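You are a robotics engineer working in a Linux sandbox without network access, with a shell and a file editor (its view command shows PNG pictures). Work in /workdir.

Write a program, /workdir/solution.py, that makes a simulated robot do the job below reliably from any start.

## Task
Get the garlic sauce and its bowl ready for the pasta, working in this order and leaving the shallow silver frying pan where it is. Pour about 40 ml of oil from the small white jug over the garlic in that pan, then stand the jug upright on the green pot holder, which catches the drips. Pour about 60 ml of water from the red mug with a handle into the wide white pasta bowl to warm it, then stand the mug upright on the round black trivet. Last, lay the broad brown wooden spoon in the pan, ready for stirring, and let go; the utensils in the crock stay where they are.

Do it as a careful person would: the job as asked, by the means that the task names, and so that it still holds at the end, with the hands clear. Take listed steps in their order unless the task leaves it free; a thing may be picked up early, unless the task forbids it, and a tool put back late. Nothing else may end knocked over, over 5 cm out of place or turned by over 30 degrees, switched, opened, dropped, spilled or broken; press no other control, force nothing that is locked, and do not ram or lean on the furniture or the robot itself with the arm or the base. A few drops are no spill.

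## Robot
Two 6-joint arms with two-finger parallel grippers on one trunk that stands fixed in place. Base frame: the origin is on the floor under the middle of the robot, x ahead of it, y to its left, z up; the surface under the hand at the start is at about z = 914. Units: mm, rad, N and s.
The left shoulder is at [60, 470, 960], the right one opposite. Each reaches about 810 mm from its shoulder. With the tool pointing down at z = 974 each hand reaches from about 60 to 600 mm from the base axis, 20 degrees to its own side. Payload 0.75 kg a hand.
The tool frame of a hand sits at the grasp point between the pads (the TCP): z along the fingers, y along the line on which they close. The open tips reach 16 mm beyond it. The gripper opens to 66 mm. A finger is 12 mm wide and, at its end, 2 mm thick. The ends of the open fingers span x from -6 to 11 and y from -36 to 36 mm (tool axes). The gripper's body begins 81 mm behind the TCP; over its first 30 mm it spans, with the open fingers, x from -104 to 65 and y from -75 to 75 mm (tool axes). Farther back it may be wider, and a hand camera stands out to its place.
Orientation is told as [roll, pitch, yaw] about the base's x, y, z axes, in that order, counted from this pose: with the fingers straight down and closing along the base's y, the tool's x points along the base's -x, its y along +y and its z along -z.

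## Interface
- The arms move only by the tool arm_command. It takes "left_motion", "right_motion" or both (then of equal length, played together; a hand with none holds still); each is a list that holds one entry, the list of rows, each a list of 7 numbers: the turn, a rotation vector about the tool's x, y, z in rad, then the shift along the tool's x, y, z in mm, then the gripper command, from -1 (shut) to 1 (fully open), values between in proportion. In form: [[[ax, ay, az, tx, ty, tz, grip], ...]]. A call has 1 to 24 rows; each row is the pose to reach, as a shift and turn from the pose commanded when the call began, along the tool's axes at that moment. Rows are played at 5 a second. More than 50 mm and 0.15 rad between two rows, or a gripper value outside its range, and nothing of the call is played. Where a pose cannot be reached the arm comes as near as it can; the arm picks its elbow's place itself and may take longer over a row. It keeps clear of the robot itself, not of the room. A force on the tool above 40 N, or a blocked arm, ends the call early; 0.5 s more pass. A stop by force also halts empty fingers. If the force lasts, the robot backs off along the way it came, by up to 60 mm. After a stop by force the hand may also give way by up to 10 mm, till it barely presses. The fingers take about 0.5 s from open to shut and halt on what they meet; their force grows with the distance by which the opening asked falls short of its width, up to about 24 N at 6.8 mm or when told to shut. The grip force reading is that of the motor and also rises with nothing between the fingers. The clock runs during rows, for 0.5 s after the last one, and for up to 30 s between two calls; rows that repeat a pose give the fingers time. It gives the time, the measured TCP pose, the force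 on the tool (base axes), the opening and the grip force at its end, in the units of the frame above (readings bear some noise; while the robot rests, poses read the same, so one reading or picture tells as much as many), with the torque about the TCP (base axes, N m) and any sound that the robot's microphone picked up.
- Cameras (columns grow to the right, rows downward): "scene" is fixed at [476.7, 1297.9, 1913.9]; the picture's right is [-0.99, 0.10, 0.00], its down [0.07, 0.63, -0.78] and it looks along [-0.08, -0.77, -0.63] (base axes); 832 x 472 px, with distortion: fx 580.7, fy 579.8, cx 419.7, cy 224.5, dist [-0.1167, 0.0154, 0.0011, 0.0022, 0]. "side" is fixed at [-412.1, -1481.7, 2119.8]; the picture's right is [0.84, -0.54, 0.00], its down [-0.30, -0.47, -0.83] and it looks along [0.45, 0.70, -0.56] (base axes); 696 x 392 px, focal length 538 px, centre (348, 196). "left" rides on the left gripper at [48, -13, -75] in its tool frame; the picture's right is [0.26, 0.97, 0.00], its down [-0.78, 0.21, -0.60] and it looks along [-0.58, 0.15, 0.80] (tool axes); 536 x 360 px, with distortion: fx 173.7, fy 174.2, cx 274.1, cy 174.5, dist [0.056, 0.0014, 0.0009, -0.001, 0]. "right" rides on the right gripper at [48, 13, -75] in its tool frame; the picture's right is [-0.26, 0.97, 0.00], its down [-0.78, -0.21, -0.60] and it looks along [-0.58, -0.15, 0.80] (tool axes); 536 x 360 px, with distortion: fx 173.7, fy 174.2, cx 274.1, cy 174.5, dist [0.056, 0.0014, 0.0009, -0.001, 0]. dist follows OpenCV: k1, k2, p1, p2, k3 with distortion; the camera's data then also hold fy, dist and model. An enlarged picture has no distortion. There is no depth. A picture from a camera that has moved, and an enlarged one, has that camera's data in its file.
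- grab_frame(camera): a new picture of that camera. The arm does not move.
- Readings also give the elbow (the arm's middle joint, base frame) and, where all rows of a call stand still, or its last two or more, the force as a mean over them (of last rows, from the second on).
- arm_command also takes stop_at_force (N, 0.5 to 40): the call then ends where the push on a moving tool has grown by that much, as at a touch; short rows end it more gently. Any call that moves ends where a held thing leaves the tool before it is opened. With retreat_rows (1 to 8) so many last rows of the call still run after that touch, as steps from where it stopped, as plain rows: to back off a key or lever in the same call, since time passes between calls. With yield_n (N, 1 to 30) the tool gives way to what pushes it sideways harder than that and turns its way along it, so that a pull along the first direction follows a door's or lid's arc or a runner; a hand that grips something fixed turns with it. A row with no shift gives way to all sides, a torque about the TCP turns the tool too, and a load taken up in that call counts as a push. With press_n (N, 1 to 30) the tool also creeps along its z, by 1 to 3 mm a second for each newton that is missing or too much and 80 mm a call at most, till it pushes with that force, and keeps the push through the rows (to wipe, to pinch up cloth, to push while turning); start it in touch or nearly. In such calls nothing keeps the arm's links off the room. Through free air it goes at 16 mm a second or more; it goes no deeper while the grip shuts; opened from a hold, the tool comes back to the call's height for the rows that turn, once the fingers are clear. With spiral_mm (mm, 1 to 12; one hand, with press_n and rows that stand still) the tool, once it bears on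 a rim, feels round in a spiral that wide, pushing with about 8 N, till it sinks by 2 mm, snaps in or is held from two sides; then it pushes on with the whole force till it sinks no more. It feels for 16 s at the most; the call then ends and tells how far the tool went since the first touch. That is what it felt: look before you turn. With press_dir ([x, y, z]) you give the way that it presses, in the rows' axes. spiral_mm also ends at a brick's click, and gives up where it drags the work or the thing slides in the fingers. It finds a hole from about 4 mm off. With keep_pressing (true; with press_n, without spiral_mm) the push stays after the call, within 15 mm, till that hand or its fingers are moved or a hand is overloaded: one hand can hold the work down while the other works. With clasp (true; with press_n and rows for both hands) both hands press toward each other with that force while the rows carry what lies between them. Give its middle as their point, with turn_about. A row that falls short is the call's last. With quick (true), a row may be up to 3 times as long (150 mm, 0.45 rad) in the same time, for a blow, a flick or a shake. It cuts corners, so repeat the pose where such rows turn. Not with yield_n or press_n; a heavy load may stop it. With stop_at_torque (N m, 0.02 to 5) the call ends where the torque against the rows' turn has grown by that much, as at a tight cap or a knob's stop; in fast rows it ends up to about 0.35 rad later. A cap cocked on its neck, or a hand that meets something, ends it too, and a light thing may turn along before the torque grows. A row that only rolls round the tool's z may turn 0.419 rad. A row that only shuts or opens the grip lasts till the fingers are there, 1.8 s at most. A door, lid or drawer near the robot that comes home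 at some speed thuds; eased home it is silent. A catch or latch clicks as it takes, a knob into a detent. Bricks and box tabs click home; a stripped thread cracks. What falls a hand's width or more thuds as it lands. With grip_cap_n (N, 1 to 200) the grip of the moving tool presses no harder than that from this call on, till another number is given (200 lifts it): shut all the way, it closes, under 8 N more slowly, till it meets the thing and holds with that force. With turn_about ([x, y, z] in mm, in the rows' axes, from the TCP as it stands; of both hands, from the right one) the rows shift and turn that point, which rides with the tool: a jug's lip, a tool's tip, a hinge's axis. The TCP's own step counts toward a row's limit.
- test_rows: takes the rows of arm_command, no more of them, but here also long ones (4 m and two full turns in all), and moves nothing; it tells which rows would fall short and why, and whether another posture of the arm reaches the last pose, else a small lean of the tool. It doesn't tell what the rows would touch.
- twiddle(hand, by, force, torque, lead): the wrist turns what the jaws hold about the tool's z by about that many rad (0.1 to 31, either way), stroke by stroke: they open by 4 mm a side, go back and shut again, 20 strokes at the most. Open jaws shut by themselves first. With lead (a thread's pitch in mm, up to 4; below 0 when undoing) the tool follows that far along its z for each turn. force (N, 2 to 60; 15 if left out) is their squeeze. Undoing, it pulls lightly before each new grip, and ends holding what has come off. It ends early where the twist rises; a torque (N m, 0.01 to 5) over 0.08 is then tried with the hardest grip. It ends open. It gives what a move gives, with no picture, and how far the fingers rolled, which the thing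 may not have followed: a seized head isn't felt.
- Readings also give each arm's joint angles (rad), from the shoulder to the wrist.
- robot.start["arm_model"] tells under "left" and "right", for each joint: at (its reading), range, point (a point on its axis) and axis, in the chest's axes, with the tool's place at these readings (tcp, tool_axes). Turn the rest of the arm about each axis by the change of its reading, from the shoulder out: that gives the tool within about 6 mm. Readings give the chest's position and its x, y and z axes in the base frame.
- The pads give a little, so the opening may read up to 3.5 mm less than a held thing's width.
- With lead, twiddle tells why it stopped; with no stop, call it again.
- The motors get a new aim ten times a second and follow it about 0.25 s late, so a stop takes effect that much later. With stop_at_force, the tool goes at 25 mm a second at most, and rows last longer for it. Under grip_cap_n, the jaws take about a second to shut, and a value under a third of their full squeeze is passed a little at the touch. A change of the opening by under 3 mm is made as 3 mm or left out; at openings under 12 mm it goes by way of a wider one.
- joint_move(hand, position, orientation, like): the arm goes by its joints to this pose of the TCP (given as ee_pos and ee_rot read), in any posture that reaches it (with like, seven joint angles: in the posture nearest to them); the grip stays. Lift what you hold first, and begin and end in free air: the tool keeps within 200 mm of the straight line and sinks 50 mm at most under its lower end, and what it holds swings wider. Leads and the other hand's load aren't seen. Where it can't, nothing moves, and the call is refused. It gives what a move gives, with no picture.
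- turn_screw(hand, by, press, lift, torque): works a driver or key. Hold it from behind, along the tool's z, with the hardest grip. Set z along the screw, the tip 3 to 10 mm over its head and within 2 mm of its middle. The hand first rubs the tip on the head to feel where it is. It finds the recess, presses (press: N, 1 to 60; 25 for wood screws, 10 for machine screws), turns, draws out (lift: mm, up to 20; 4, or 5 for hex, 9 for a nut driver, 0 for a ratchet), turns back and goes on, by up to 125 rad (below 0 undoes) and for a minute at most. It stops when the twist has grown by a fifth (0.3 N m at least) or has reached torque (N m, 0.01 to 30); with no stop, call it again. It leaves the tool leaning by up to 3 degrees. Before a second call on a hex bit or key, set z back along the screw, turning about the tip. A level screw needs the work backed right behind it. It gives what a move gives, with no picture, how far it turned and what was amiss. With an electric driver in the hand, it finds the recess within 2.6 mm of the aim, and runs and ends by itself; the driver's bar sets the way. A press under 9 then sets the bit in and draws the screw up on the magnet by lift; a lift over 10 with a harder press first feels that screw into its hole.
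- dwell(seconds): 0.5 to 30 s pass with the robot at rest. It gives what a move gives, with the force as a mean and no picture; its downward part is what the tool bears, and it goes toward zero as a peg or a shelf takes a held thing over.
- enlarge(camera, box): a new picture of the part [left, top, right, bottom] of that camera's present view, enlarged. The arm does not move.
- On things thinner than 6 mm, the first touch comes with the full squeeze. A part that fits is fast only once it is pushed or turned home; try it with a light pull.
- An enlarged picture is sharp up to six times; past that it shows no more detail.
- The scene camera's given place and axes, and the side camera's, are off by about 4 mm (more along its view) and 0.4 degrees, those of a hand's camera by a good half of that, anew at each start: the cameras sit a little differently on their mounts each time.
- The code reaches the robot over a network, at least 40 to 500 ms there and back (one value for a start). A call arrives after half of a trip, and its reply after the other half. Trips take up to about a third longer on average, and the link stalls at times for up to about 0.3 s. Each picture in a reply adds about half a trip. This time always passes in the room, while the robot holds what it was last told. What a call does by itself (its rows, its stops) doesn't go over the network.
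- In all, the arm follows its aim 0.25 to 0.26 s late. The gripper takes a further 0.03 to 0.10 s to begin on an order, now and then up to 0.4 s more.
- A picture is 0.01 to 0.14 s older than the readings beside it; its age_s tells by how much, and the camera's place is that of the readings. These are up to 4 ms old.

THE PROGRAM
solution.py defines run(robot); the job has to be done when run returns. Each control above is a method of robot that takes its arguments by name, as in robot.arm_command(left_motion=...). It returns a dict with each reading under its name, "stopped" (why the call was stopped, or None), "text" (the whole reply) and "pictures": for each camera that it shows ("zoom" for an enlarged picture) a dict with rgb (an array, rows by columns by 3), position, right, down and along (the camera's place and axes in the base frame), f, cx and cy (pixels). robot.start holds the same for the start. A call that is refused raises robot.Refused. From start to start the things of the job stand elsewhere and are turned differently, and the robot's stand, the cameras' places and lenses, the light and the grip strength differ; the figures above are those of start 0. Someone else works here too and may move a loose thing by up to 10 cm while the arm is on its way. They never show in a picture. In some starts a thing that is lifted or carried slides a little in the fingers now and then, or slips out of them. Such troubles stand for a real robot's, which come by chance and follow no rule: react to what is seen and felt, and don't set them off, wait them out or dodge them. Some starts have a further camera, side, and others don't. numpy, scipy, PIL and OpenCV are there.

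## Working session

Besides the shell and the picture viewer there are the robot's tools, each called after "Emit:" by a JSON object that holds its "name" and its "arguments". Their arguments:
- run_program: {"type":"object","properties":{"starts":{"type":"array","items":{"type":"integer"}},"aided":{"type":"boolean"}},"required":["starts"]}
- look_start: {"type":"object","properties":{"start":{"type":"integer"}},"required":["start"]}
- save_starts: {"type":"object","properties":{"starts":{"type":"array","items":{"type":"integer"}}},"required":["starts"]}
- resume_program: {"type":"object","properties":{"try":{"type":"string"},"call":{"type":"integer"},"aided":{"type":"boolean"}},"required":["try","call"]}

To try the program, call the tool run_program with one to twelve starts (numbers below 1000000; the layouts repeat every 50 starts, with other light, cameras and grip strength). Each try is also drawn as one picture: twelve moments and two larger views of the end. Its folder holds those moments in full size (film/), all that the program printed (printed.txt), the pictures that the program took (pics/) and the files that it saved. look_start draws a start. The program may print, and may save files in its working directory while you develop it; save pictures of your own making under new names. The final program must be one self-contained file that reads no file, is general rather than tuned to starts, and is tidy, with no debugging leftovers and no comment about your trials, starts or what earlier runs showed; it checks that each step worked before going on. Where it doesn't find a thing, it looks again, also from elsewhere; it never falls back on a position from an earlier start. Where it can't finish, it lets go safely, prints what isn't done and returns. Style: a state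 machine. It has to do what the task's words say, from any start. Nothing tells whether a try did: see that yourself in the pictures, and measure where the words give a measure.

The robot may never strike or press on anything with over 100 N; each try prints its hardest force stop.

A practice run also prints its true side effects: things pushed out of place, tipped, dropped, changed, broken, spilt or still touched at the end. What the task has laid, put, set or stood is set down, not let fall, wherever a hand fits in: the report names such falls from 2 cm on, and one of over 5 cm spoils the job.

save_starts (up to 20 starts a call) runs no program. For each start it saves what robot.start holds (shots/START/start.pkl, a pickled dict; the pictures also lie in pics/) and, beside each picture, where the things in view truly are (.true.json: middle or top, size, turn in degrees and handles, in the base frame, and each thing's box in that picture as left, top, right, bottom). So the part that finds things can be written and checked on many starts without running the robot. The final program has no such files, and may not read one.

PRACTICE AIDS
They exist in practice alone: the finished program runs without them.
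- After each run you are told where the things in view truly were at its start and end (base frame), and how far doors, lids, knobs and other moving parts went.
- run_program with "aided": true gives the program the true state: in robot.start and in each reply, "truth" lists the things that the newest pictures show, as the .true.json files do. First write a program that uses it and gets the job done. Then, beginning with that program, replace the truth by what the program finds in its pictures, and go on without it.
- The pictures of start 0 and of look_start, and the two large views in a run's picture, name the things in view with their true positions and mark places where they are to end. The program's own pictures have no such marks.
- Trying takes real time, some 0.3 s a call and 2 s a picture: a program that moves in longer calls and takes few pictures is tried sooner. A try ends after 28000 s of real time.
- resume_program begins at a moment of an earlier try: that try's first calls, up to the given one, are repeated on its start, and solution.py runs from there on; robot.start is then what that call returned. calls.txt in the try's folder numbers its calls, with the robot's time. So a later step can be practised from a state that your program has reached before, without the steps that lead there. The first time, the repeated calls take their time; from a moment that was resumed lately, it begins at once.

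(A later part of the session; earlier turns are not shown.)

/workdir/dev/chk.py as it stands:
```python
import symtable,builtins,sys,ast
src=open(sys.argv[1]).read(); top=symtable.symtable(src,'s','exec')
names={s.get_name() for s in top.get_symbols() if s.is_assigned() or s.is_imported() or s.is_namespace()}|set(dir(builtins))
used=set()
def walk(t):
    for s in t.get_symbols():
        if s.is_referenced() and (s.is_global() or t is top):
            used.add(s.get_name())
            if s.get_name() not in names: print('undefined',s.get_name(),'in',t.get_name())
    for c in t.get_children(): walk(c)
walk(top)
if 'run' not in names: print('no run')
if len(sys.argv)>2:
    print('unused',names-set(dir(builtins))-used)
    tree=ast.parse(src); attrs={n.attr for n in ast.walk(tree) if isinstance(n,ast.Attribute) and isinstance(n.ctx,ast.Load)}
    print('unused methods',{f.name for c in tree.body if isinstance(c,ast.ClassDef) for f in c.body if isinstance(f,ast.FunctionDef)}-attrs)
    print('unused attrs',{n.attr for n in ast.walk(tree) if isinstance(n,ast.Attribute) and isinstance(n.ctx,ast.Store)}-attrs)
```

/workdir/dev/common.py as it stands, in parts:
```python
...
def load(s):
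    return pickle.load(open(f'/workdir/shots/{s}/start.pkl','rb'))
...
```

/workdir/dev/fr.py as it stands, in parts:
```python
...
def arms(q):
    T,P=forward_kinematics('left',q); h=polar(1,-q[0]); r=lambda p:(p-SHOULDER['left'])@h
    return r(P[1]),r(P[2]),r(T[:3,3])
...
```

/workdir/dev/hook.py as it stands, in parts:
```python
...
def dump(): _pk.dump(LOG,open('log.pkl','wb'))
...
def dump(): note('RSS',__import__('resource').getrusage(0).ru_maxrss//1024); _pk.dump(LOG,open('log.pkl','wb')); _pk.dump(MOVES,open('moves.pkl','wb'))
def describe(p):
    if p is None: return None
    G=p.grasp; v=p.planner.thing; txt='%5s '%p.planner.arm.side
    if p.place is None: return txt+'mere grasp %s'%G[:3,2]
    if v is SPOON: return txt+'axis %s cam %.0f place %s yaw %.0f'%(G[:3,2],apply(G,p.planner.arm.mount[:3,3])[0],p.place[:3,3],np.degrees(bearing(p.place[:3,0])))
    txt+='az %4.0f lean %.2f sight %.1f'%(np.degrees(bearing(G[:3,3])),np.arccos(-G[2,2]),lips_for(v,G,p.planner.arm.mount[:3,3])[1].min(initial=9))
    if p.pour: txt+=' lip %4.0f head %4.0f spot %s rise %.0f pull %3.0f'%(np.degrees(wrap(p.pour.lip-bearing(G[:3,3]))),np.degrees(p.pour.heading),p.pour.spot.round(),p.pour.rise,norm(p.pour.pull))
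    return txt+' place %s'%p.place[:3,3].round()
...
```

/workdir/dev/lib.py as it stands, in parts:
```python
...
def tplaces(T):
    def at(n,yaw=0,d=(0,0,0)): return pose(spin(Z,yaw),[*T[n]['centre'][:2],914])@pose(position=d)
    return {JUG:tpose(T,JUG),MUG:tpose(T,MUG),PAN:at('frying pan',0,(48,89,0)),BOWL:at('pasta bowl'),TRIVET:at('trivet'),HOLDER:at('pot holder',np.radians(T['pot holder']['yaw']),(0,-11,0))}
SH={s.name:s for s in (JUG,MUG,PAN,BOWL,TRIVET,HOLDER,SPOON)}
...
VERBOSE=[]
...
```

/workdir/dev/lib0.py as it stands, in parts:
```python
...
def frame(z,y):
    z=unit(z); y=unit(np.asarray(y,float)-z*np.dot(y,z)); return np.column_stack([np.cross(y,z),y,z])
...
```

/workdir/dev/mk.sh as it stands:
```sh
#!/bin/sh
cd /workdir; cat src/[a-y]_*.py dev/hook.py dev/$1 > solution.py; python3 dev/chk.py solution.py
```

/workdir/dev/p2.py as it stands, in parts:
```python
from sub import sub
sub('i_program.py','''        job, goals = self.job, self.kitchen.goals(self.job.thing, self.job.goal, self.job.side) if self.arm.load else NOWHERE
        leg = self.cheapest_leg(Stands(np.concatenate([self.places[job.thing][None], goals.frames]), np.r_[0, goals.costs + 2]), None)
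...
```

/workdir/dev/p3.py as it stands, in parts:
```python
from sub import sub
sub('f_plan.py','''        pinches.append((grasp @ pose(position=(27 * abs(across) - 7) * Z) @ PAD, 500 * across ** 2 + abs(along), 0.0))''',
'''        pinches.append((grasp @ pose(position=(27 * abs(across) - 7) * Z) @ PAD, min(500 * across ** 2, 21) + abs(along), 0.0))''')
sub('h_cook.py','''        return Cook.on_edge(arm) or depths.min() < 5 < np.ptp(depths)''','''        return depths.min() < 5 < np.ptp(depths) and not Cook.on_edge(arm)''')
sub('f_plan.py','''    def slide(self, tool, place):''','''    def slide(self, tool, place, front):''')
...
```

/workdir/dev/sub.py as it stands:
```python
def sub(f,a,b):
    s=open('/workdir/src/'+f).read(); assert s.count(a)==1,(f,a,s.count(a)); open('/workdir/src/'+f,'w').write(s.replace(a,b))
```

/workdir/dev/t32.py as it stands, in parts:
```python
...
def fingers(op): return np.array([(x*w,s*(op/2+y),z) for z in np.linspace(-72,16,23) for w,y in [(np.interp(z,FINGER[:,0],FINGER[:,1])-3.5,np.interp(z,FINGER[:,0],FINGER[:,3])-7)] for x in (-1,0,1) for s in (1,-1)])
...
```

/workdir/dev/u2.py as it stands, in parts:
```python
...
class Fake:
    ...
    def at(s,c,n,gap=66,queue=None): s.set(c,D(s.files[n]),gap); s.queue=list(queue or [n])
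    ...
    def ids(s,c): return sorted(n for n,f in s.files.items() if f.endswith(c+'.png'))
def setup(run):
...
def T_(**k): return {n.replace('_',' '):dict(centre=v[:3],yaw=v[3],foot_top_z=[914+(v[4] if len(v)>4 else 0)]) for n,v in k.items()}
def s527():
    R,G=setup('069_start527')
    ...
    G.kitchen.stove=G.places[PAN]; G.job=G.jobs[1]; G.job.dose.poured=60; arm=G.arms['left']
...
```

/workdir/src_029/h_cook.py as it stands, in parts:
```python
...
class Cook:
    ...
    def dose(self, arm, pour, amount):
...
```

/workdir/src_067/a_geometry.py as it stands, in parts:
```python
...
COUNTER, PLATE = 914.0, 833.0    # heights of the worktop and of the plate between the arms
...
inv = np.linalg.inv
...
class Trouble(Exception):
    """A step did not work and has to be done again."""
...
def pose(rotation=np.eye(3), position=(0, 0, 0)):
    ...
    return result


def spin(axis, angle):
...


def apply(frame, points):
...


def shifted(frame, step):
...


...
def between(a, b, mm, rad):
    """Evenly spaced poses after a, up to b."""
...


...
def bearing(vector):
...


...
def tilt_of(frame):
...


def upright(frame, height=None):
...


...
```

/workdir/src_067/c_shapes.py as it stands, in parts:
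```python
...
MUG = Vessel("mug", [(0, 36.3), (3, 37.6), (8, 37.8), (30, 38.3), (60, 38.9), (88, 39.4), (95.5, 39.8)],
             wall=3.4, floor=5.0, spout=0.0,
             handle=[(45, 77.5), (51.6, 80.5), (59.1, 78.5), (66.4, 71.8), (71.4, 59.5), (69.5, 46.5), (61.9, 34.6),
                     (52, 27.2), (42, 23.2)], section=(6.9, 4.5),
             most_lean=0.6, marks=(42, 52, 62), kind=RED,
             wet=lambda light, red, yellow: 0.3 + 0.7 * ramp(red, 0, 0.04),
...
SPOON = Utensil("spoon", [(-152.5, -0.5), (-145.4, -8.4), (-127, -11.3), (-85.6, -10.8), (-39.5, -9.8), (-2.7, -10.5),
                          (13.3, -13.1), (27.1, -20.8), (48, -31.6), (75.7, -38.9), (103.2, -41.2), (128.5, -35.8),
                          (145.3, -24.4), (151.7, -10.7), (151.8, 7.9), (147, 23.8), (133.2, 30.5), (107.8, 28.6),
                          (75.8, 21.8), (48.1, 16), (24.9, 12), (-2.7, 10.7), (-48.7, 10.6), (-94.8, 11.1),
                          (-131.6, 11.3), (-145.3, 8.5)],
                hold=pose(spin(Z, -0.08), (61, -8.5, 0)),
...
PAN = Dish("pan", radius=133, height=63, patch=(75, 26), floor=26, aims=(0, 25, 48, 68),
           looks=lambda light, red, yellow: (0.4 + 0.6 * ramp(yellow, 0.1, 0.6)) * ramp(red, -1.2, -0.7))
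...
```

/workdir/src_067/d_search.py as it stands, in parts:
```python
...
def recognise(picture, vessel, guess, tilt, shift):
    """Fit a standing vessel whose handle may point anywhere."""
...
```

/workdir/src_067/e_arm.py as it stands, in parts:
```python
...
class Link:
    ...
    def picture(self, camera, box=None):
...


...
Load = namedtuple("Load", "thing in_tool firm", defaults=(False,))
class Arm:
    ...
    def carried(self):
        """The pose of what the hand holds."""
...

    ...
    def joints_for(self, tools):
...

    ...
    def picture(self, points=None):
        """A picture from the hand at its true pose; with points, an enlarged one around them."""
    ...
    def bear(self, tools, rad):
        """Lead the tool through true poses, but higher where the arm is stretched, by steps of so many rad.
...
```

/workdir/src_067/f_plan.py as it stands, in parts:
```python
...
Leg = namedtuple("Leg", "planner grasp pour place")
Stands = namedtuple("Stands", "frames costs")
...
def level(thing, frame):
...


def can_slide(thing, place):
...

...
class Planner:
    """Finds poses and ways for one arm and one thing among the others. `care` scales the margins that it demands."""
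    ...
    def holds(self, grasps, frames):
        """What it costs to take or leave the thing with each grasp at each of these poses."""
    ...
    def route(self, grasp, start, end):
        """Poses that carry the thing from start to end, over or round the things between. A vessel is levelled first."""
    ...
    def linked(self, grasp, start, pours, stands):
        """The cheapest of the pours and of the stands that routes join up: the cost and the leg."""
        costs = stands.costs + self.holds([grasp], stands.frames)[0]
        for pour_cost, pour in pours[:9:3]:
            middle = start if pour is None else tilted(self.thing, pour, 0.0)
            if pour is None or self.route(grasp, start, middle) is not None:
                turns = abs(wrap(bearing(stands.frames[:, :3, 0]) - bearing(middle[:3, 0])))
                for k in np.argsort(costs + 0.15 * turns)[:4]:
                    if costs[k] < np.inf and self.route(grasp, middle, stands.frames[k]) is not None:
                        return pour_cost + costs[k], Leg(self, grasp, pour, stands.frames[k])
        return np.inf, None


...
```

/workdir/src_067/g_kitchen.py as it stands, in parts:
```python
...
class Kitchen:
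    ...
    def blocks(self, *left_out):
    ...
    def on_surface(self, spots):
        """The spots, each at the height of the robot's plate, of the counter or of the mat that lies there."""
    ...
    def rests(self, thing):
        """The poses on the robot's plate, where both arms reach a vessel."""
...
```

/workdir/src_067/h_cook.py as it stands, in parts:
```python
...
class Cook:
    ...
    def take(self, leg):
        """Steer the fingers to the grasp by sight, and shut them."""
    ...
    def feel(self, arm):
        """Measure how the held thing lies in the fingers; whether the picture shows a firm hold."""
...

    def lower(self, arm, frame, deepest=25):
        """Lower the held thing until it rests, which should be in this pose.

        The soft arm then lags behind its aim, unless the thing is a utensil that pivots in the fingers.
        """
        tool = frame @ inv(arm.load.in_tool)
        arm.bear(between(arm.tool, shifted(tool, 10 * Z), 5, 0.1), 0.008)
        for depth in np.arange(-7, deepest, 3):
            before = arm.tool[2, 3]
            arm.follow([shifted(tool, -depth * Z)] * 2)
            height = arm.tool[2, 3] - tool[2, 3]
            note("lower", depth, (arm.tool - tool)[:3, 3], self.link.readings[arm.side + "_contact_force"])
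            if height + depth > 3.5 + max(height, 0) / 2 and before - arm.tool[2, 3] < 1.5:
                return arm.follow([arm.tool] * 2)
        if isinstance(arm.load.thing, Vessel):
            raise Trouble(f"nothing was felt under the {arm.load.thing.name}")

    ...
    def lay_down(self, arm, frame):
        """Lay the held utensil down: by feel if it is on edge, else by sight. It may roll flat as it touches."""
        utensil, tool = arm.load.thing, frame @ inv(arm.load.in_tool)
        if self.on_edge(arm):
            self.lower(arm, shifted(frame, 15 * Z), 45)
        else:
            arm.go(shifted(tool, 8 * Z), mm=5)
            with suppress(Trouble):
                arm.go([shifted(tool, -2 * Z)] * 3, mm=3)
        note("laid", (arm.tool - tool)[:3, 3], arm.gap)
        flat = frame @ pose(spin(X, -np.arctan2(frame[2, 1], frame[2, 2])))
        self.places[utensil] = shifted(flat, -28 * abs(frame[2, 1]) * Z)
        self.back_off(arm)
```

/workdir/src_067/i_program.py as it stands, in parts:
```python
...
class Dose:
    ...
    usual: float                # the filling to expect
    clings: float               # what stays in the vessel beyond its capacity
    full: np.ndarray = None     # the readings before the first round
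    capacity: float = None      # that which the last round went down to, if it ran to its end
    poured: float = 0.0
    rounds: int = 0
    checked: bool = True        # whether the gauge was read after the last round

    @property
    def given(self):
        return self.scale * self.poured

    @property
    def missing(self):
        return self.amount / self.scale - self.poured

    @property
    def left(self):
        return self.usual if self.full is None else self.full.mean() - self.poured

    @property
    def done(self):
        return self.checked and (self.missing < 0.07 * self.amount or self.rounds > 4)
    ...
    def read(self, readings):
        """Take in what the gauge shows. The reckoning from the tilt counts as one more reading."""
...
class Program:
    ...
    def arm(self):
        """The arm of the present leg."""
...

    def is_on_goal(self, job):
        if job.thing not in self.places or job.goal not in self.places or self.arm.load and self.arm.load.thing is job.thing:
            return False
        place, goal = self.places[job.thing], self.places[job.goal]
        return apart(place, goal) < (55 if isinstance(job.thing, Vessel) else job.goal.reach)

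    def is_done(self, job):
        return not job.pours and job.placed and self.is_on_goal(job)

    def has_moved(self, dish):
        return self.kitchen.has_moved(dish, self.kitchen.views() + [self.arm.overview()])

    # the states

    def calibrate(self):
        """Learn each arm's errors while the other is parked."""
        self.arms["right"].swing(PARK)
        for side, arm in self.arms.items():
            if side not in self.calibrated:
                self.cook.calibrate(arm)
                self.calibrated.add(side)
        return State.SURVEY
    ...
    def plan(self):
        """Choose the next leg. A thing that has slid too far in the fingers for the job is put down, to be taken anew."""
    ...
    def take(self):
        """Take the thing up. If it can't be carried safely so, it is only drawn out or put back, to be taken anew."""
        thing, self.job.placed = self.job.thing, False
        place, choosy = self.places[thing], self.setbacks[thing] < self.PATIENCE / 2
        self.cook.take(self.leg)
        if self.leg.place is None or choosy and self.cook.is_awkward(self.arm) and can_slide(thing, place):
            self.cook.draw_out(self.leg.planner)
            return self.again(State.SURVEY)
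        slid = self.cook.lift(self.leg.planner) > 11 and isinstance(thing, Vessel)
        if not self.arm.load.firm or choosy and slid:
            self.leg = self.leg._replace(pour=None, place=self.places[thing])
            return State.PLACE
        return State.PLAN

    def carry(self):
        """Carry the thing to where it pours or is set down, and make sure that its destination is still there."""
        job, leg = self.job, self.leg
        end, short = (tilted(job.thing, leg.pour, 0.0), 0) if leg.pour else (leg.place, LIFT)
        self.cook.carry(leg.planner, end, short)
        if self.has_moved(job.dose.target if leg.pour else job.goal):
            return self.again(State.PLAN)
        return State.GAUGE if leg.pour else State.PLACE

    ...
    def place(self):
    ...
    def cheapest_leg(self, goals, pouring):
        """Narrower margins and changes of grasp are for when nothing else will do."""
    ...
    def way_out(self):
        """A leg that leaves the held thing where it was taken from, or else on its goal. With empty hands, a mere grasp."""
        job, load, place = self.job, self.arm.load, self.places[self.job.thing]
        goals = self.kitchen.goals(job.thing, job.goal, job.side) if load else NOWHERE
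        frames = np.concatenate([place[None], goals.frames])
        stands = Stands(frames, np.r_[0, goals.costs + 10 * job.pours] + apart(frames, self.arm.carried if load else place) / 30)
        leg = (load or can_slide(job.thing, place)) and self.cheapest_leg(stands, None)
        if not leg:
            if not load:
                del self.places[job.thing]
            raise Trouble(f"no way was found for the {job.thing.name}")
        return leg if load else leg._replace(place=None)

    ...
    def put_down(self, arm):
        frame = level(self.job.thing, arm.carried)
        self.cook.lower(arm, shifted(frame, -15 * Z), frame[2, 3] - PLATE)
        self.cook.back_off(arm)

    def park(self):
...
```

View /workdir/viz/a.png

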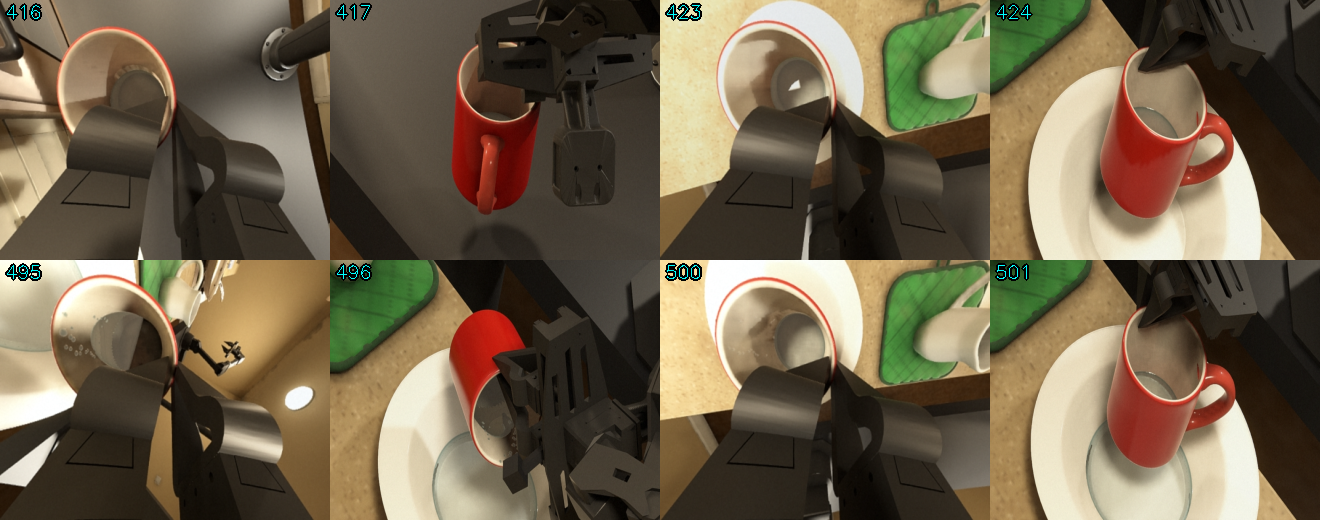

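```bash
cd /workdir/dev; cat > u5.py <<'E'
from u2 import *
R,G=setup('069_start524'); arm=G.arms['left']
R.at('left',412,3); p=arm.picture()
T=arm.tool; best=max((recognise(p,MUG,pose(position=[T[0,3]+dx,T[1,3]+dy,PLATE]),0.03,20) for dx in (-30,0,30) for dy in (-30,0,30)),key=lambda f:f.support); print(best.support,best.pose[:3,3])
arm.load=Load(MUG,inv(arm.tool)@best.pose)
for n in R.ids('left'):
    z=[k for k in range(n+1,n+4) if k in R.files and R.files[k].endswith('zoom.png')][:2]
    if 412<=n<=500 and len(z)==2 and not R.files.get(n+2,'').endswith('left.png'):
        R.at('left',n,3,[n]+z); G.cook.feel(arm); g=inv(arm.load.in_tool)
        print(n,'firm',arm.load.firm,'foot',arm.carried[:3,3].round(0),'tilt %.1f'%np.degrees(tilt_of(arm.carried)),'lean %.1f'%np.degrees(np.pi-tilt_of(g)),'tcp',g[:3,3].round(1),'tipdepth %.1f'%(MUG.height-apply(g,16*Z)[2]))
G.places.update(tplaces(T_(milk_jug=(463,178,974,-15,10),frying_pan=(479,-342,978,-118),pot_holder=(461,179,920,-90),mug=(584,18,961,-1),pasta_bowl=(468,450,936,2),trivet=(660,180,923,-90))))
G.places[MUG]=upright(best.pose,PLATE)
G.kitchen.stove=G.places[PAN]; G.job=G.jobs[1]; G.job.dose.poured=60
G.leg=Leg(Planner(arm,MUG,G.kitchen.blocks(MUG),1),g,None,None); VERBOSE.append(1)
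print(G.plan(),describe(G.leg))
fr=G.leg.planner.route(g,arm.carried,G.leg.place); print(len(fr)); print(fr[::4,:3,3].round())
E
python3 u5.py
```

```text
left [-0.39  0.31 -0.42  1.81  1.12  3.64 -0.09 -0.04 -0.09]
right [-1.69 -0.48  0.4   5.74 -1.48 -0.38 -0.09 -0.24 -0.01]
0.5972145867692872 [ 92.94   0.2  839.17]
412 firm True foot [ 93.  -3. 840.] tilt 2.4 lean 32.5 tcp [-24.7  24.   84.5] tipdepth 24.4
416 firm True foot [ 85.  -8. 879.] tilt 8.9 lean 26.1 tcp [-24.9  26.1  86.6] tipdepth 23.3
423 firm True foot [470. 436. 984.] tilt 8.0 lean 17.9 tcp [-26.   25.5  89.4] tipdepth 21.4
430 firm True foot [449. 420. 990.] tilt 14.0 lean 17.0 tcp [-26.4  25.1  90.1] tipdepth 20.7
435 firm True foot [440. 406. 999.] tilt 28.4 lean 16.7 tcp [-26.6  23.9  90.4] tipdepth 20.4
440 firm True foot [ 433.  397. 1003.] tilt 41.5 lean 16.5 tcp [-26.4  23.9  90.1] tipdepth 20.8
449 firm True foot [ 428.  389. 1009.] tilt 72.3 lean 16.9 tcp [-26.5  24.3  90.2] tipdepth 20.6
453 firm True foot [ 427.  388. 1016.] tilt 77.7 lean 17.1 tcp [-27.5  23.2  89.8] tipdepth 21.0
458 firm True foot [ 433.  394. 1005.] tilt 40.3 lean 16.4 tcp [-27.2  22.7  90. ] tipdepth 20.8
463 firm True foot [ 428.  390. 1007.] tilt 51.6 lean 16.4 tcp [-27.9  22.   90.5] tipdepth 20.4
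468 firm True foot [ 427.  388. 1009.] tilt 61.0 lean 16.6 tcp [-28.6  21.9  90.9] tipdepth 19.9
476 firm True foot [ 427.  389. 1012.] tilt 74.7 lean 16.6 tcp [-29.4  20.2  90.7] tipdepth 20.1
480 firm True foot [ 428.  390. 1016.] tilt 78.3 lean 17.1 tcp [-29.7  20.1  90.1] tipdepth 20.7
485 firm True foot [ 432.  394. 1006.] tilt 43.8 lean 16.2 tcp [-29.3  20.5  90. ] tipdepth 20.9
490 firm True foot [ 428.  389. 1008.] tilt 54.7 lean 16.1 tcp [-29.1  20.4  90.6] tipdepth 20.2
495 firm True foot [ 429.  387. 1010.] tilt 62.1 lean 16.3 tcp [-28.8  21.3  90.8] tipdepth 20.0
500 firm True foot [460. 434. 980.] tilt 3.7 lean 13.2 tcp [-29.4  21.   91.1] tipdepth 20.0
plan 1 0 inf None
plan 0.5 0 inf None
plan 0 0 inf None
plan 1 1 8.339678656684663  left az  144 lean 0.23 sight 9.0 place [ 95.   0. 833.]
State.CARRY  left az  144 lean 0.23 sight 9.0 place [ 95.   0. 833.]
113
[[ 451.  434.  989.]
 [ 417.  437. 1026.]
 [ 393.  431. 1044.]
 [ 380.  414. 1044.]
 [ 366.  397. 1044.]
 [ 352.  380. 1044.]
 [ 338.  363. 1044.]
 [ 324.  346. 1044.]
 [ 311.  329. 1044.]
 [ 297.  313. 1044.]
 [ 283.  296. 1044.]
 [ 269.  279. 1044.]
 [ 256.  262. 1044.]
 [ 242.  245. 1044.]
 [ 228.  228. 1044.]
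 [ 214.  212. 1044.]
 [ 201.  195. 1044.]
 [ 187.  178. 1044.]
 [ 173.  161. 1044.]
 [ 159.  144. 1044.]
 [ 146.  127. 1044.]
 [ 132.  110. 1044.]
 [ 118.   94. 1044.]
 [ 104.   77. 1044.]
 [  91.   60. 1044.]
 [  92.   45.  991.]
 [  93.   30.  938.]
 [  94.   15.  886.]
 [  95.    0.  833.]]
```

```bash
cd /workdir/dev; cat hook.py | head -60; grep -n "most_lean" ../src/c_shapes.py; grep -n "^MUG\|^JUG" -A4 ../src/c_shapes.py; ls -d ../runs/*/log.pkl | awk -F/ '{print substr($3,1,3)}' | uniq -c | tail -22 | tr '\n' ' '
```

```text
# ---- development hook
import pickle as _pk, time as _time
np.set_printoptions(precision=2,suppress=True,linewidth=170)
LOG=[]; STATE={'tag':'','truth':None,'arms':{}}
_pic0=Link.picture; _move0=Link.move
def _pic(self,camera,box=None):
    reply = self.robot.grab_frame(camera=camera) if box is None else self.robot.enlarge(camera=camera, box=box)
    d=dict(reply["pictures"][camera if box is None else "zoom"]); p=Picture(d)
    d['rgb']=(cv2.imencode('.jpg',d['rgb'],[1,95]) if box and camera in ('scene','side') else cv2.imencode('.png',d['rgb']))[1]
    LOG.append(dict(tag=STATE['tag'],camera=camera,zoom=box is not None,pic=d,truth=reply.get('truth'),read={k:v for k,v in self.readings.items() if k not in('pictures','truth','text')},errors={s:a.errors.copy() for s,a in STATE['arms'].items()},mount={s:a.mount for s,a in STATE['arms'].items()}))
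    p.index=len(LOG)-1
    return p
Link.picture=_pic
_init0=Arm.__init__
def _init(self,link,side): _init0(self,link,side); STATE['arms'][side]=self
Arm.__init__=_init
def dump(): _pk.dump(LOG,open('log.pkl','wb'))
def truth_of(link): 
    return {t['name']:t for t in link.robot.dwell(seconds=.5)['truth']}
def axis_of(t,off):
    a=np.radians(t['yaw']); return pose(spin(Z,a),[*(np.array(t['centre'][:2])-off*np.array([np.cos(a),np.sin(a)])),t['foot_top_z'][0]])

NOTES=[]
_NF=open('notes.txt','w',buffering=1)
def note(*a,picture=None,shape=None,frame=None,**kw):
    print('%3d %4.0f'%(len(MOVES),_time.process_time()),*[np.round(x,3) if isinstance(x,float) else x for x in a],'' if picture is None else '#%d'%picture.index,file=_NF)
    if picture is not None: LOG[picture.index].update(pose=picture.pose.copy(),shape=getattr(shape,'name',None),frame=frame,note=a[0],**kw)
MOVES=[]
def _move(self,control,**arguments):
    r=_move0(self,control,**arguments)
    MOVES.append(dict(control=control,args=arguments,tag=STATE['tag'],npic=len(LOG),read={k:v for k,v in self.readings.items() if k not in('pictures','truth','text')},truth=self.readings.get('truth'),load={s:a.load and (a.load[0].name,a.load[1]) for s,a in STATE['arms'].items()},before={s:a.command for s,a in STATE['arms'].items()}))
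    return r
Link.move=_move
def dump(): note('RSS',__import__('resource').getrusage(0).ru_maxrss//1024); _pk.dump(LOG,open('log.pkl','wb')); _pk.dump(MOVES,open('moves.pkl','wb'))
def describe(p):
    if p is None: return None
    G=p.grasp; v=p.planner.thing; txt='%5s '%p.planner.arm.side
    if p.place is None: return txt+'mere grasp %s'%G[:3,2]
    if v is SPOON: return txt+'axis %s cam %.0f place %s yaw %.0f'%(G[:3,2],apply(G,p.planner.arm.mount[:3,3])[0],p.place[:3,3],np.degrees(bearing(p.place[:3,0])))
    txt+='az %4.0f lean %.2f sight %.1f'%(np.degrees(bearing(G[:3,3])),np.arccos(-G[2,2]),lips_for(v,G,p.planner.arm.mount[:3,3])[1].min(initial=9))
    if p.pour: txt+=' lip %4.0f head %4.0f spot %s rise %.0f pull %3.0f'%(np.degrees(wrap(p.pour.lip-bearing(G[:3,3]))),np.degrees(p.pour.heading),p.pour.spot.round(),p.pour.rise,norm(p.pour.pull))
    return txt+' place %s'%p.place[:3,3].round()
run2=run
def run(robot):
    try: run2(robot)
    except Exception:
        import traceback; traceback.print_exc(limit=-2,file=__import__('sys').stdout)
    dump()
16:    than `most_lean` is too loose for pouring.
21:    def __init__(self, name, profile, wall, floor, spout, handle, section, most_lean, marks, kind, wet, looks):
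25:        self.middle, self.most_lean, self.marks, self.wet, self.looks = 0.6 * self.height * Z, most_lean, marks, wet, looks
197:             most_lean=0.3, marks=(55, 70, 84), kind=ANY,
205:             most_lean=0.6, marks=(42, 52, 62), kind=RED,
193:JUG = Vessel("jug", [(0, 27.7), (4, 29.1), (12, 31.6), (22, 34.7), (32, 37.4), (42, 37.1), (54, 34.7), (66, 32.0),
194-                     (78, 29.65), (88, 30.05), (100.2, 30.9)], wall=2.9, floor=4.0, spout=8.3,
195-             handle=[(34.3, 83.1), (38.5, 85.7), (46.1, 87.4), (55.3, 85.9), (63.7, 80.8), (69.5, 72.8), (71.2, 63.7),
196-                     (68.6, 54.6), (63.3, 45.6), (56.3, 37.5), (48.2, 31.2), (41, 28.9)], section=(6.7, 4.5),
197-             most_lean=0.3, marks=(55, 70, 84), kind=ANY,
--
201:MUG = Vessel("mug", [(0, 36.3), (3, 37.6), (8, 37.8), (30, 38.3), (60, 38.9), (88, 39.4), (95.5, 39.8)],
202-             wall=3.4, floor=5.0, spout=0.0,
203-             handle=[(45, 77.5), (51.6, 80.5), (59.1, 78.5), (66.4, 71.8), (71.4, 59.5), (69.5, 46.5), (61.9, 34.6),
204-                     (52, 27.2), (42, 23.2)], section=(6.9, 4.5),
205-             most_lean=0.6, marks=(42, 52, 62), kind=RED,
      1 043       1 044       4 045       4 046       1 047       1 048       1 049       1 050       6 051       6 052       8 053       1 054       6 055       6 056       7 057       4 058       4 059       6 060       1 061       8 062      10 063       4 066 
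```

```bash
cd /workdir/dev; cat > u6.py <<'E'
from lib import *
import re
rows=[]
for d in sorted(glob.glob('/workdir/runs/0[456]*')):
    n=int(d.split('/')[-1][:3])
    if n<45 or n==66: continue
    try: txt=open(d+'/notes.txt').read().split('\n')
    except: continue
    try: L=pickle.load(open(d+'/log.pkl','rb'))
    except: continue
    dropped=[l for l in open(d+'/printed.txt') if 'left the tool' in l or 'slipped' in l]
    cur=None
    for l in txt:
        if 'STATE TAKE' in l: cur=dict(run=d.split('/')[-1],thing=l.split()[-1],g=[],end='',t=[]); rows.append(cur)
        elif cur is not None and ' in hand ' in l:
            e=L[int(l.rsplit('#',1)[1])]; c=e['camera']
            tool=e['pose']@inv(e['mount'][c]); g=inv(e['frame'])@tool; v=SH[e['shape']]
            if v is not SPOON: cur['g'].append((np.degrees(np.pi-tilt_of(g)),v.height-apply(g,16*Z)[2],np.degrees(tilt_of(e['frame'])))); cur['t'].append(e['read']['t'])
        elif cur is not None and 'STATE' in l:
            s=l.split()[3]
            if s in('RECOVER','SURVEY'): cur['end']=('DROP? ' if dropped else 'rec') if s=='RECOVER' else 'ok'; cur['last']=cur.get('st'); cur=None
            else: cur['st']=s
pickle.dump(rows,open('holds.pkl','wb'))
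for th in ('mug','jug'):
    R=[r for r in rows if r['thing']==th and len(r['g'])>2]
    print(th,len(R))
    for lo,hi in ((0,6),(6,13),(13,21),(21,29),(29,38),(38,60)):
        S=[r for r in R if lo<=r['g'][0][0]<hi]
        if S:
            dl=np.array([r['g'][-1][0]-r['g'][0][0] for r in S]); dd=np.array([r['g'][-1][1]-r['g'][0][1] for r in S])
            print(' lean %d-%d n %d'%(lo,hi,len(S)),'dlean',np.percentile(dl,[0,25,50,75,100]),'ddepth',np.percentile(dd,[0,25,50,75,100]),'depth0 %.1f'%np.median([r['g'][0][1] for r in S]))
for r in rows:
    if r['end']!='ok' and r['g']: print(r['run'],r['thing'],r['end'],r.get('last'),len(r['g']),np.round(r['g'][0]),np.round(r['g'][-1]))
E
python3 u6.py
```

```text
mug 87
 lean 13-21 n 14 dlean [-14.6   -7.53  -3.15  -1.78   2.92] ddepth [-24.26  -3.72  -0.91  -0.1    0.88] depth0 28.6
 lean 21-29 n 32 dlean [-17.31 -10.22  -6.1   -2.54   3.88] ddepth [-20.69  -2.46  -0.91  -0.1    1.43] depth0 26.3
 lean 29-38 n 26 dlean [-22.7  -15.22  -9.85  -2.87  -0.82] ddepth [-7.64 -3.32 -1.51  0.34  3.19] depth0 23.3
 lean 38-60 n 15 dlean [-17.7  -11.38  -8.42  -3.62  -2.05] ddepth [-10.92  -3.56  -1.49  -0.89   0.15] depth0 15.6
jug 104
 lean 0-6 n 1 dlean [0.99 0.99 0.99 0.99 0.99] ddepth [0.41 0.41 0.41 0.41 0.41] depth0 33.0
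 lean 6-13 n 64 dlean [-2.95  0.01  0.34  0.79  5.49] ddepth [-21.31  -0.84  -0.15   0.31   5.8 ] depth0 31.3
 lean 13-21 n 33 dlean [-13.85  -4.38  -0.75  -0.24   0.54] ddepth [-2.75 -0.54 -0.2   0.16  2.85] depth0 28.3
 lean 21-29 n 6 dlean [-0.18  0.01  0.09  0.29  0.42] ddepth [-0.37 -0.31 -0.23 -0.03  0.2 ] depth0 23.5
045_start30 mug rec CARRY 2 [50. 15.  3.] [47. 14.  4.]
045_start30 mug rec PLACE 3 [43. 22.  1.] [32. 20. 11.]
046_start2 mug rec None 1 [52. 16.  1.] [52. 16.  1.]
046_start30 mug rec None 1 [52. 15.  2.] [52. 15.  2.]
046_start30 mug  None 6 [43. 21.  1.] [30. 18.  2.]
049_start30 mug rec PLACE 4 [51. 14.  2.] [48.  7.  0.]
050_start30 mug rec PLAN 2 [35. 26.  2.] [25. 23.  8.]
052_start39 mug rec POUR 17 [36. 23.  2.] [20. 23. 69.]
053_start114 mug rec GAUGE 3 [27. 27.  2.] [24. 27.  4.]
053_start115 mug rec CARRY 2 [26. 27.  3.] [26. 26.  3.]
062_start174 mug rec PLACE 3 [34. 25.  1.] [18. 22. 16.]
062_start180 mug DROP?  CARRY 2 [33. 23.  1.] [26. 22.  9.]
062_start184 jug DROP?  CARRY 2 [10. 30.  1.] [10. 29.  1.]
063_start209 jug DROP?  CARRY 2 [11. 33.  2.] [11. 32.  2.]
```

```bash
cd /workdir/dev; python3 - <<'E'
from sub import sub
sub('f_plan.py','''        """The cheapest of the pours and of the stands that routes join up: the cost and the leg."""
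        costs = stands.costs + self.holds([grasp], stands.frames)[0]
''','''        """The cheapest of the pours and of the stands that routes join up: the cost and the leg.

        The cheapest stands may all lie beyond a joint's limit; without a pour, those nearest for the joints are tried next.
        """
        costs = stands.costs + self.holds([grasp], stands.frames)[0]
        swings = abs(self.arm.joints_for(stands.frames @ grasp)[0] - self.arm.joints_for(start @ grasp)[0]).max(1)
''')
sub('f_plan.py','''                for k in np.argsort(costs + 0.15 * turns)[:4]:
''','''                nearest = np.argsort(costs + 4 * swings)[:4] if pour is None else []
                for k in dict.fromkeys([*np.argsort(costs + 0.15 * turns)[:4], *nearest]):
''')
sub('h_cook.py','''    def lower(self, arm, frame, deepest=25):
        """Lower the held thing until it rests, which should be in this pose.

        The soft arm then lags behind its aim, unless the thing is a utensil that pivots in the fingers.
        """
        tool = frame @ inv(arm.load.in_tool)
        arm.bear(between(arm.tool, shifted(tool, 10 * Z), 5, 0.1), 0.008)
        for depth in np.arange(-7, deepest, 3):
''','''    def lower(self, arm, frame, highest=10, deepest=25):
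        """Lower the held thing until it rests, which should be in this pose but may be so many mm higher or deeper.

        The soft arm then lags behind its aim, unless the thing is a utensil that pivots in the fingers.
        Friction makes it lag too, so a touch has to be the firmer the higher up it comes.
        """
        tool = frame @ inv(arm.load.in_tool)
        arm.bear(between(arm.tool, shifted(tool, highest * Z), 5, 0.1), 0.008)
        for depth in np.arange(3 - highest, deepest, 3):
''')
sub('h_cook.py','''self.lower(arm, shifted(frame, 15 * Z), 45)''','''self.lower(arm, shifted(frame, 15 * Z), deepest=45)''')
sub('i_program.py','''        frame = level(self.job.thing, arm.carried)
        self.cook.lower(arm, shifted(frame, -15 * Z), frame[2, 3] - PLATE)
''','''        frame = level(self.job.thing, arm.carried)
        height = max(frame[2, 3] - self.kitchen.on_surface(frame[None, :3, 3])[0, 2], 0)
        self.cook.lower(arm, shifted(frame, -height * Z), highest=height)
''')
sub('i_program.py','''    def is_on_goal(self, job):
''','''    @property
    def choosy(self):
        """Whether there is still patience to improve on what would probably do."""
        return self.setbacks[self.job.thing] < self.PATIENCE / 2

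    def is_on_goal(self, job):
''')
sub('i_program.py','''    # the states
''','''    def has_lost_reach(self):
        """Whether the held vessel has turned in the fingers so far that the leg's place is no longer in easy reach."""
        planner, load = self.leg.planner, self.arm.load
        lenient = Planner(self.arm, load.thing, planner.blocks, min(planner.care - 0.25, 0))
        return isinstance(load.thing, Vessel) and load.firm and lenient.holds([inv(load.in_tool)], self.leg.place[None]) == np.inf

    # the states
''')
sub('i_program.py','''        place, choosy = self.places[thing], self.setbacks[thing] < self.PATIENCE / 2
        self.cook.take(self.leg)
        if self.leg.place is None or choosy and self''','''        place = self.places[thing]
        self.cook.take(self.leg)
        if self.leg.place is None or self.choosy and self''')
sub('i_program.py','''self.arm.load.firm or choosy and slid''','''self.arm.load.firm or self.choosy and slid''')
sub('i_program.py','''its destination is still there."""''','''its destination is still there and in reach."""''')
sub('i_program.py','''        if self.has_moved(job.dose.target if leg.pour else job.goal):
''','''        if self.has_moved(job.dose.target if leg.pour else job.goal) or not leg.pour and self.choosy and self.has_lost_reach():
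''')
sub('i_program.py','''        """A leg that leaves the held thing where it was taken from, or else on its goal. With empty hands, a mere grasp."""''',
'''        """A leg that leaves the held thing where it was taken from, on its goal or on a rest. With empty hands, a mere grasp."""''')
sub('i_program.py','''        leg = (load or can_slide(job.thing, place)) and self.cheapest_leg(stands, None)
''','''        leg = (load or can_slide(job.thing, place)) and self.cheapest_leg(stands, None)
        if not leg and load and len(rests := self.kitchen.rests(job.thing).frames):
            leg = self.cheapest_leg(Stands(rests, np.zeros(len(rests))), None)
''')
E
python3 - <<'E'
from sub import sub
sub('i_program.py','''        if not leg and load and len(rests := self.kitchen.rests(job.thing).frames):
            leg = self.cheapest_leg(Stands(rests, np.zeros(len(rests))), None)
''','''        if not leg and load and len((rests := self.kitchen.rests(job.thing)).frames):
            leg = self.cheapest_leg(rests, None)
''')
sub('i_program.py','''        return isinstance(load.thing, Vessel) and load.firm and lenient.holds([inv(load.in_tool)], self.leg.place[None]) == np.inf
''','''        cost = lenient.holds([inv(load.in_tool)], self.leg.place[None]).item()
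        return isinstance(load.thing, Vessel) and load.firm and cost == np.inf
''')
E
./final.sh /tmp/f.py; cat > u7.py <<'E'
from u2 import *
R,G,arm=s527(); it,arm.errors=pickle.load(open('s527.pkl','rb'))
VERBOSE.append(1)
for n in (355,295):
    R.at('left',n,3); arm.load=Load(MUG,it,True)
    G.leg=Leg(Planner(arm,MUG,G.kitchen.blocks(MUG),1),inv(it),None,pose(spin(Z,np.radians(-60)),[610,330,932]))
    print('lost reach',G.has_lost_reach())
    t=time.time(); print(G.plan(),describe(G.leg),np.degrees(bearing(G.leg.place[:3,0])),time.time()-t,G.has_lost_reach())
print(describe(G.cheapest_leg(G.kitchen.rests(MUG),None)))
print(describe(G.way_out()))
E
python3 u7.py | tail -32
```

```text
unused {'run'}
unused methods {'survey', 'plan', 'recover', 'give_up', '__init__'}
unused attrs set()
unused in patch {'eye'}
unused in outline {'eye'}
unused in outline {'eye'}
unused in outline {'eye'}
2156 lines; long: []
left [-0.73 -0.73  0.34  3.18 -1.88 -0.14  0.1  -0.04  0.  ]
right [ 0.01  0.3  -0.33  0.02  0.98 -0.23 -0.12  0.01 -0.01]
lost reach True
plan 1 0 inf None
plan 0.5 0 3.6972958154518167  left az  124 lean 0.21 sight 0.0 place [576. 339. 932.]
State.CARRY  left az  124 lean 0.21 sight 0.0 place [576. 339. 932.] -60.00000000000001 0.42937421798706055 False
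lost reach True
plan 1 0 inf None
plan 0.5 0 3.6972958154518167  left az  124 lean 0.21 sight 0.0 place [576. 339. 932.]
State.CARRY  left az  124 lean 0.21 sight 0.0 place [576. 339. 932.] -60.00000000000001 0.22397303581237793 False
plan 1 0 0.0  left az  124 lean 0.21 sight 0.0 place [ 95.   0. 833.]
 left az  124 lean 0.21 sight 0.0 place [ 95.   0. 833.]
plan 1 0 inf None
plan 0.5 0 3.996415930666162  left az  124 lean 0.21 sight 0.0 place [576. 339. 932.]
 left az  124 lean 0.21 sight 0.0 place [576. 339. 932.]
```

```bash
cd /workdir/dev; cat > e28.py <<'E'

_run0=run
def run(robot):
    y=[t for t in robot.start['truth'] if t['name']=='pasta bowl'][0]['centre'][1]
    mode='mug' if y>660 else 'jug' if 590<y<605 else None
    print('TEST mode',mode)
    if mode:
        init=Program.__init__
        def _i(self,robot):
            init(self,robot)
            if mode=='mug': self.jobs.pop(0); self.job=self.jobs[0]; self.job.dose.poured=62
        Program.__init__=_i
        def fail(self):
            Program.cheapest_leg=lambda *a: None; Program.PATIENCE=1
            raise Trouble('forced')
        if mode=='mug': Program.place=fail
        else: Program.gauge=fail
    _run0(robot)
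E
./mk.sh e28.py
```

```text
(no output)
```

Emit:
{"name": "run_program", "arguments": {"starts": [527,513,43], "aided": true}}

```text
start 527: the program ran to its end; ended at 421 s after 334 calls; force stops 0; side effects: none; picture: runs/070_start527/film.png
truly, at the start (base frame, mm): milk jug middle [400.0, 148.0, 964.0], turned -12.0 degrees; frying pan middle [429.0, -192.0, 978.0], turned -118.0 degrees; pot holder middle [384.0, 326.0, 920.0], turned 1.0 degrees; mug middle [554.0, 161.0, 961.0], turned -97.0 degrees; pasta bowl middle [420.0, 614.0, 936.0], turned -83.0 degrees; trivet middle [610.0, 330.0, 923.0], turned -90.0 degrees; wooden spoon middle [588.0, -494.0, 943.0], turned -90.0 degrees; burner grate middle [472.0, -538.0, 922.0], turned -90.0 degrees; front right burner knob middle [303.0, -519.0, 838.0], turned to 0.0 degrees (shut 0.0, open 165.0); back right burner knob middle [303.0, -619.0, 838.0], turned to 0.0 degrees (shut 0.0, open 165.0); oven knob middle [303.0, -317.0, 838.0], turned to 0.0 degrees (shut 0.0, open 265.0); stock pot lid middle [699.0, -538.0, 1094.0], turned 0.0 degrees; back left burner knob middle [303.0, -15.0, 838.0], turned to 0.0 degrees (shut 0.0, open 165.0); stock pot middle [699.0, -538.0, 1003.0], turned 0.0 degrees
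truly, at the end (base frame, mm): milk jug middle [394.0, 301.0, 974.0], turned -45.0 degrees; frying pan middle [429.0, -192.0, 978.0], turned -118.0 degrees; pot holder middle [385.0, 326.0, 920.0], turned 1.0 degrees; mug middle [611.0, 319.0, 979.0], turned -61.0 degrees; pasta bowl middle [420.0, 614.0, 936.0], turned -83.0 degrees; trivet middle [610.0, 330.0, 923.0], turned -90.0 degrees; wooden spoon middle [508.0, -35.0, 972.0], turned 61.0 degrees; back right burner knob middle [303.0, -619.0, 838.0], turned to 0.0 degrees (shut 0.0, open 165.0); front right burner knob middle [303.0, -519.0, 838.0], turned to 0.0 degrees (shut 0.0, open 165.0)
truly, parts that move: front right burner knob turns from 0 (shut) to 165 (open) degrees: 0 at the start, 0 to 0 on the way, 0 at the end; back right burner knob turns from 0 (shut) to 165 (open) degrees: 0 at the start, 0 to 0 on the way, 0 at the end; oven knob turns from 0 (shut) to 265 (open) degrees: 0 at the start, 0 to 0 on the way, 0 at the end; back left burner knob turns from 0 (shut) to 165 (open) degrees: 0 at the start, 0 to 0 on the way, 0 at the end; hood light knob turns from 0 (shut) to 90 (open) degrees: 90 at the start, 90 to 90 on the way, 90 at the end; front left burner knob turns from 0 (shut) to 165 (open) degrees: 0 at the start, 0 to 0 on the way, 0 at the end; top drawer slides from 0 (shut) to 575 (open) mm: 0 at the start, 0 to 0 on the way, 0 at the end; second drawer slides from 0 (shut) to 575 (open) mm: 0 at the start, 0 to 0 on the way, 0 at the end
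TEST mode None
About 40 ml of oil were poured into the pan.
TAKE: the left arm stopped in row 7 (left hand): the held thing left the tool; the commanded pose is now the measured one
About 60 ml of water were poured into the bowl.

start 513: the program ran to its end; ended at 140 s after 92 calls; force stops 0; side effects: none; picture: runs/070_start513/film.png
truly, at the start (base frame, mm): milk jug middle [400.0, 182.0, 964.0], turned -90.0 degrees; frying pan middle [429.0, -142.0, 978.0], turned -118.0 degrees; pot holder middle [385.0, 401.0, 920.0], turned -13.0 degrees; mug middle [530.0, 202.0, 961.0], turned -90.0 degrees; pasta bowl middle [395.0, 678.0, 936.0], turned 177.0 degrees; trivet middle [610.0, 380.0, 923.0], turned -90.0 degrees; wooden spoon middle [588.0, -444.0, 943.0], turned -90.0 degrees; burner grate middle [472.0, -488.0, 922.0], turned -90.0 degrees; front right burner knob middle [303.0, -469.0, 838.0], turned to 0.0 degrees (shut 0.0, open 165.0); back right burner knob middle [303.0, -569.0, 838.0], turned to 0.0 degrees (shut 0.0, open 165.0); oven knob middle [303.0, -267.0, 838.0], turned to 0.0 degrees (shut 0.0, open 265.0); back left burner knob middle [303.0, 35.0, 838.0], turned to 0.0 degrees (shut 0.0, open 165.0); stock pot lid middle [699.0, -488.0, 1094.0], turned 0.0 degrees; burner grate middle [472.0, -50.0, 922.0], turned -90.0 degrees; stock pot middle [699.0, -488.0, 1003.0], turned 0.0 degrees
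truly, at the end (base frame, mm): milk jug middle [400.0, 182.0, 964.0], turned -90.0 degrees; frying pan middle [429.0, -142.0, 978.0], turned -118.0 degrees; pot holder middle [385.0, 401.0, 920.0], turned -13.0 degrees; mug middle [588.0, 368.0, 979.0], turned -91.0 degrees; pasta bowl middle [395.0, 678.0, 936.0], turned 177.0 degrees; trivet middle [610.0, 380.0, 923.0], turned -90.0 degrees; wooden spoon middle [588.0, -444.0, 943.0], turned -90.0 degrees; back right burner knob middle [303.0, -569.0, 838.0], turned to 0.0 degrees (shut 0.0, open 165.0)
truly, parts that move: front right burner knob turns from 0 (shut) to 165 (open) degrees: 0 at the start, 0 to 0 on the way, 0 at the end; back right burner knob turns from 0 (shut) to 165 (open) degrees: 0 at the start, 0 to 0 on the way, 0 at the end; oven knob turns from 0 (shut) to 265 (open) degrees: 0 at the start, 0 to 0 on the way, 0 at the end; back left burner knob turns from 0 (shut) to 165 (open) degrees: 0 at the start, 0 to 0 on the way, 0 at the end; hood light knob turns from 0 (shut) to 90 (open) degrees: 90 at the start, 90 to 90 on the way, 90 at the end; front left burner knob turns from 0 (shut) to 165 (open) degrees: 0 at the start, 0 to 0 on the way, 0 at the end; top drawer slides from 0 (shut) to 575 (open) mm: 0 at the start, 0 to 0 on the way, 0 at the end
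TEST mode mug
PLACE: forced
PLAN: no way was found for the mug
Not done: the mug is not known to rest on the trivet.
Not done: the spoon is not known to rest on the pan.

start 43: the program ran to its end; ended at 220 s after 153 calls; force stops 0; side effects: none; picture: runs/070_start43/film.png
truly, at the start (base frame, mm): milk jug middle [461.0, 156.0, 964.0], turned 75.0 degrees; frying pan middle [479.0, -192.0, 978.0], turned -118.0 degrees; pot holder middle [460.0, 330.0, 920.0], turned -90.0 degrees; mug middle [608.0, 164.0, 961.0], turned -86.0 degrees; pasta bowl middle [500.0, 597.0, 936.0], turned -89.0 degrees; trivet middle [660.0, 330.0, 923.0], turned -90.0 degrees; wooden spoon middle [638.0, -494.0, 943.0], turned -90.0 degrees; burner grate middle [522.0, -538.0, 922.0], turned -90.0 degrees; front right burner knob middle [353.0, -519.0, 838.0], turned to 0.0 degrees (shut 0.0, open 165.0); back right burner knob middle [353.0, -619.0, 838.0], turned to 0.0 degrees (shut 0.0, open 165.0); oven knob middle [353.0, -317.0, 838.0], turned to 0.0 degrees (shut 0.0, open 265.0); back left burner knob middle [353.0, -15.0, 838.0], turned to 0.0 degrees (shut 0.0, open 165.0)
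truly, at the end (base frame, mm): milk jug middle [376.0, -182.0, 964.0], turned 79.0 degrees; frying pan middle [479.0, -192.0, 978.0], turned -118.0 degrees; pot holder middle [460.0, 330.0, 920.0], turned -90.0 degrees; mug middle [608.0, 164.0, 961.0], turned -86.0 degrees; pasta bowl middle [500.0, 597.0, 936.0], turned -89.0 degrees; trivet middle [660.0, 330.0, 923.0], turned -90.0 degrees; wooden spoon middle [638.0, -494.0, 943.0], turned -90.0 degrees
truly, parts that move: front right burner knob turns from 0 (shut) to 165 (open) degrees: 0 at the start, 0 to 0 on the way, 0 at the end; back right burner knob turns from 0 (shut) to 165 (open) degrees: 0 at the start, 0 to 0 on the way, 0 at the end; oven knob turns from 0 (shut) to 265 (open) degrees: 0 at the start, 0 to 0 on the way, 0 at the end; back left burner knob turns from 0 (shut) to 165 (open) degrees: 0 at the start, 0 to 0 on the way, 0 at the end; front left burner knob turns from 0 (shut) to 165 (open) degrees: 0 at the start, 0 to 0 on the way, 0 at the end; top drawer slides from 0 (shut) to 575 (open) mm: 0 at the start, 0 to 0 on the way, 0 at the end
TEST mode jug
GAUGE: forced
Not done: about 0 ml of oil, not 40, are in the pan.
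Not done: the jug is not known to rest on the pot holder.
Not done: about 0 ml of water, not 60, are in the bowl.
Not done: the mug is not known to rest on the trivet.
Not done: the spoon is not known to rest on the pan.
```

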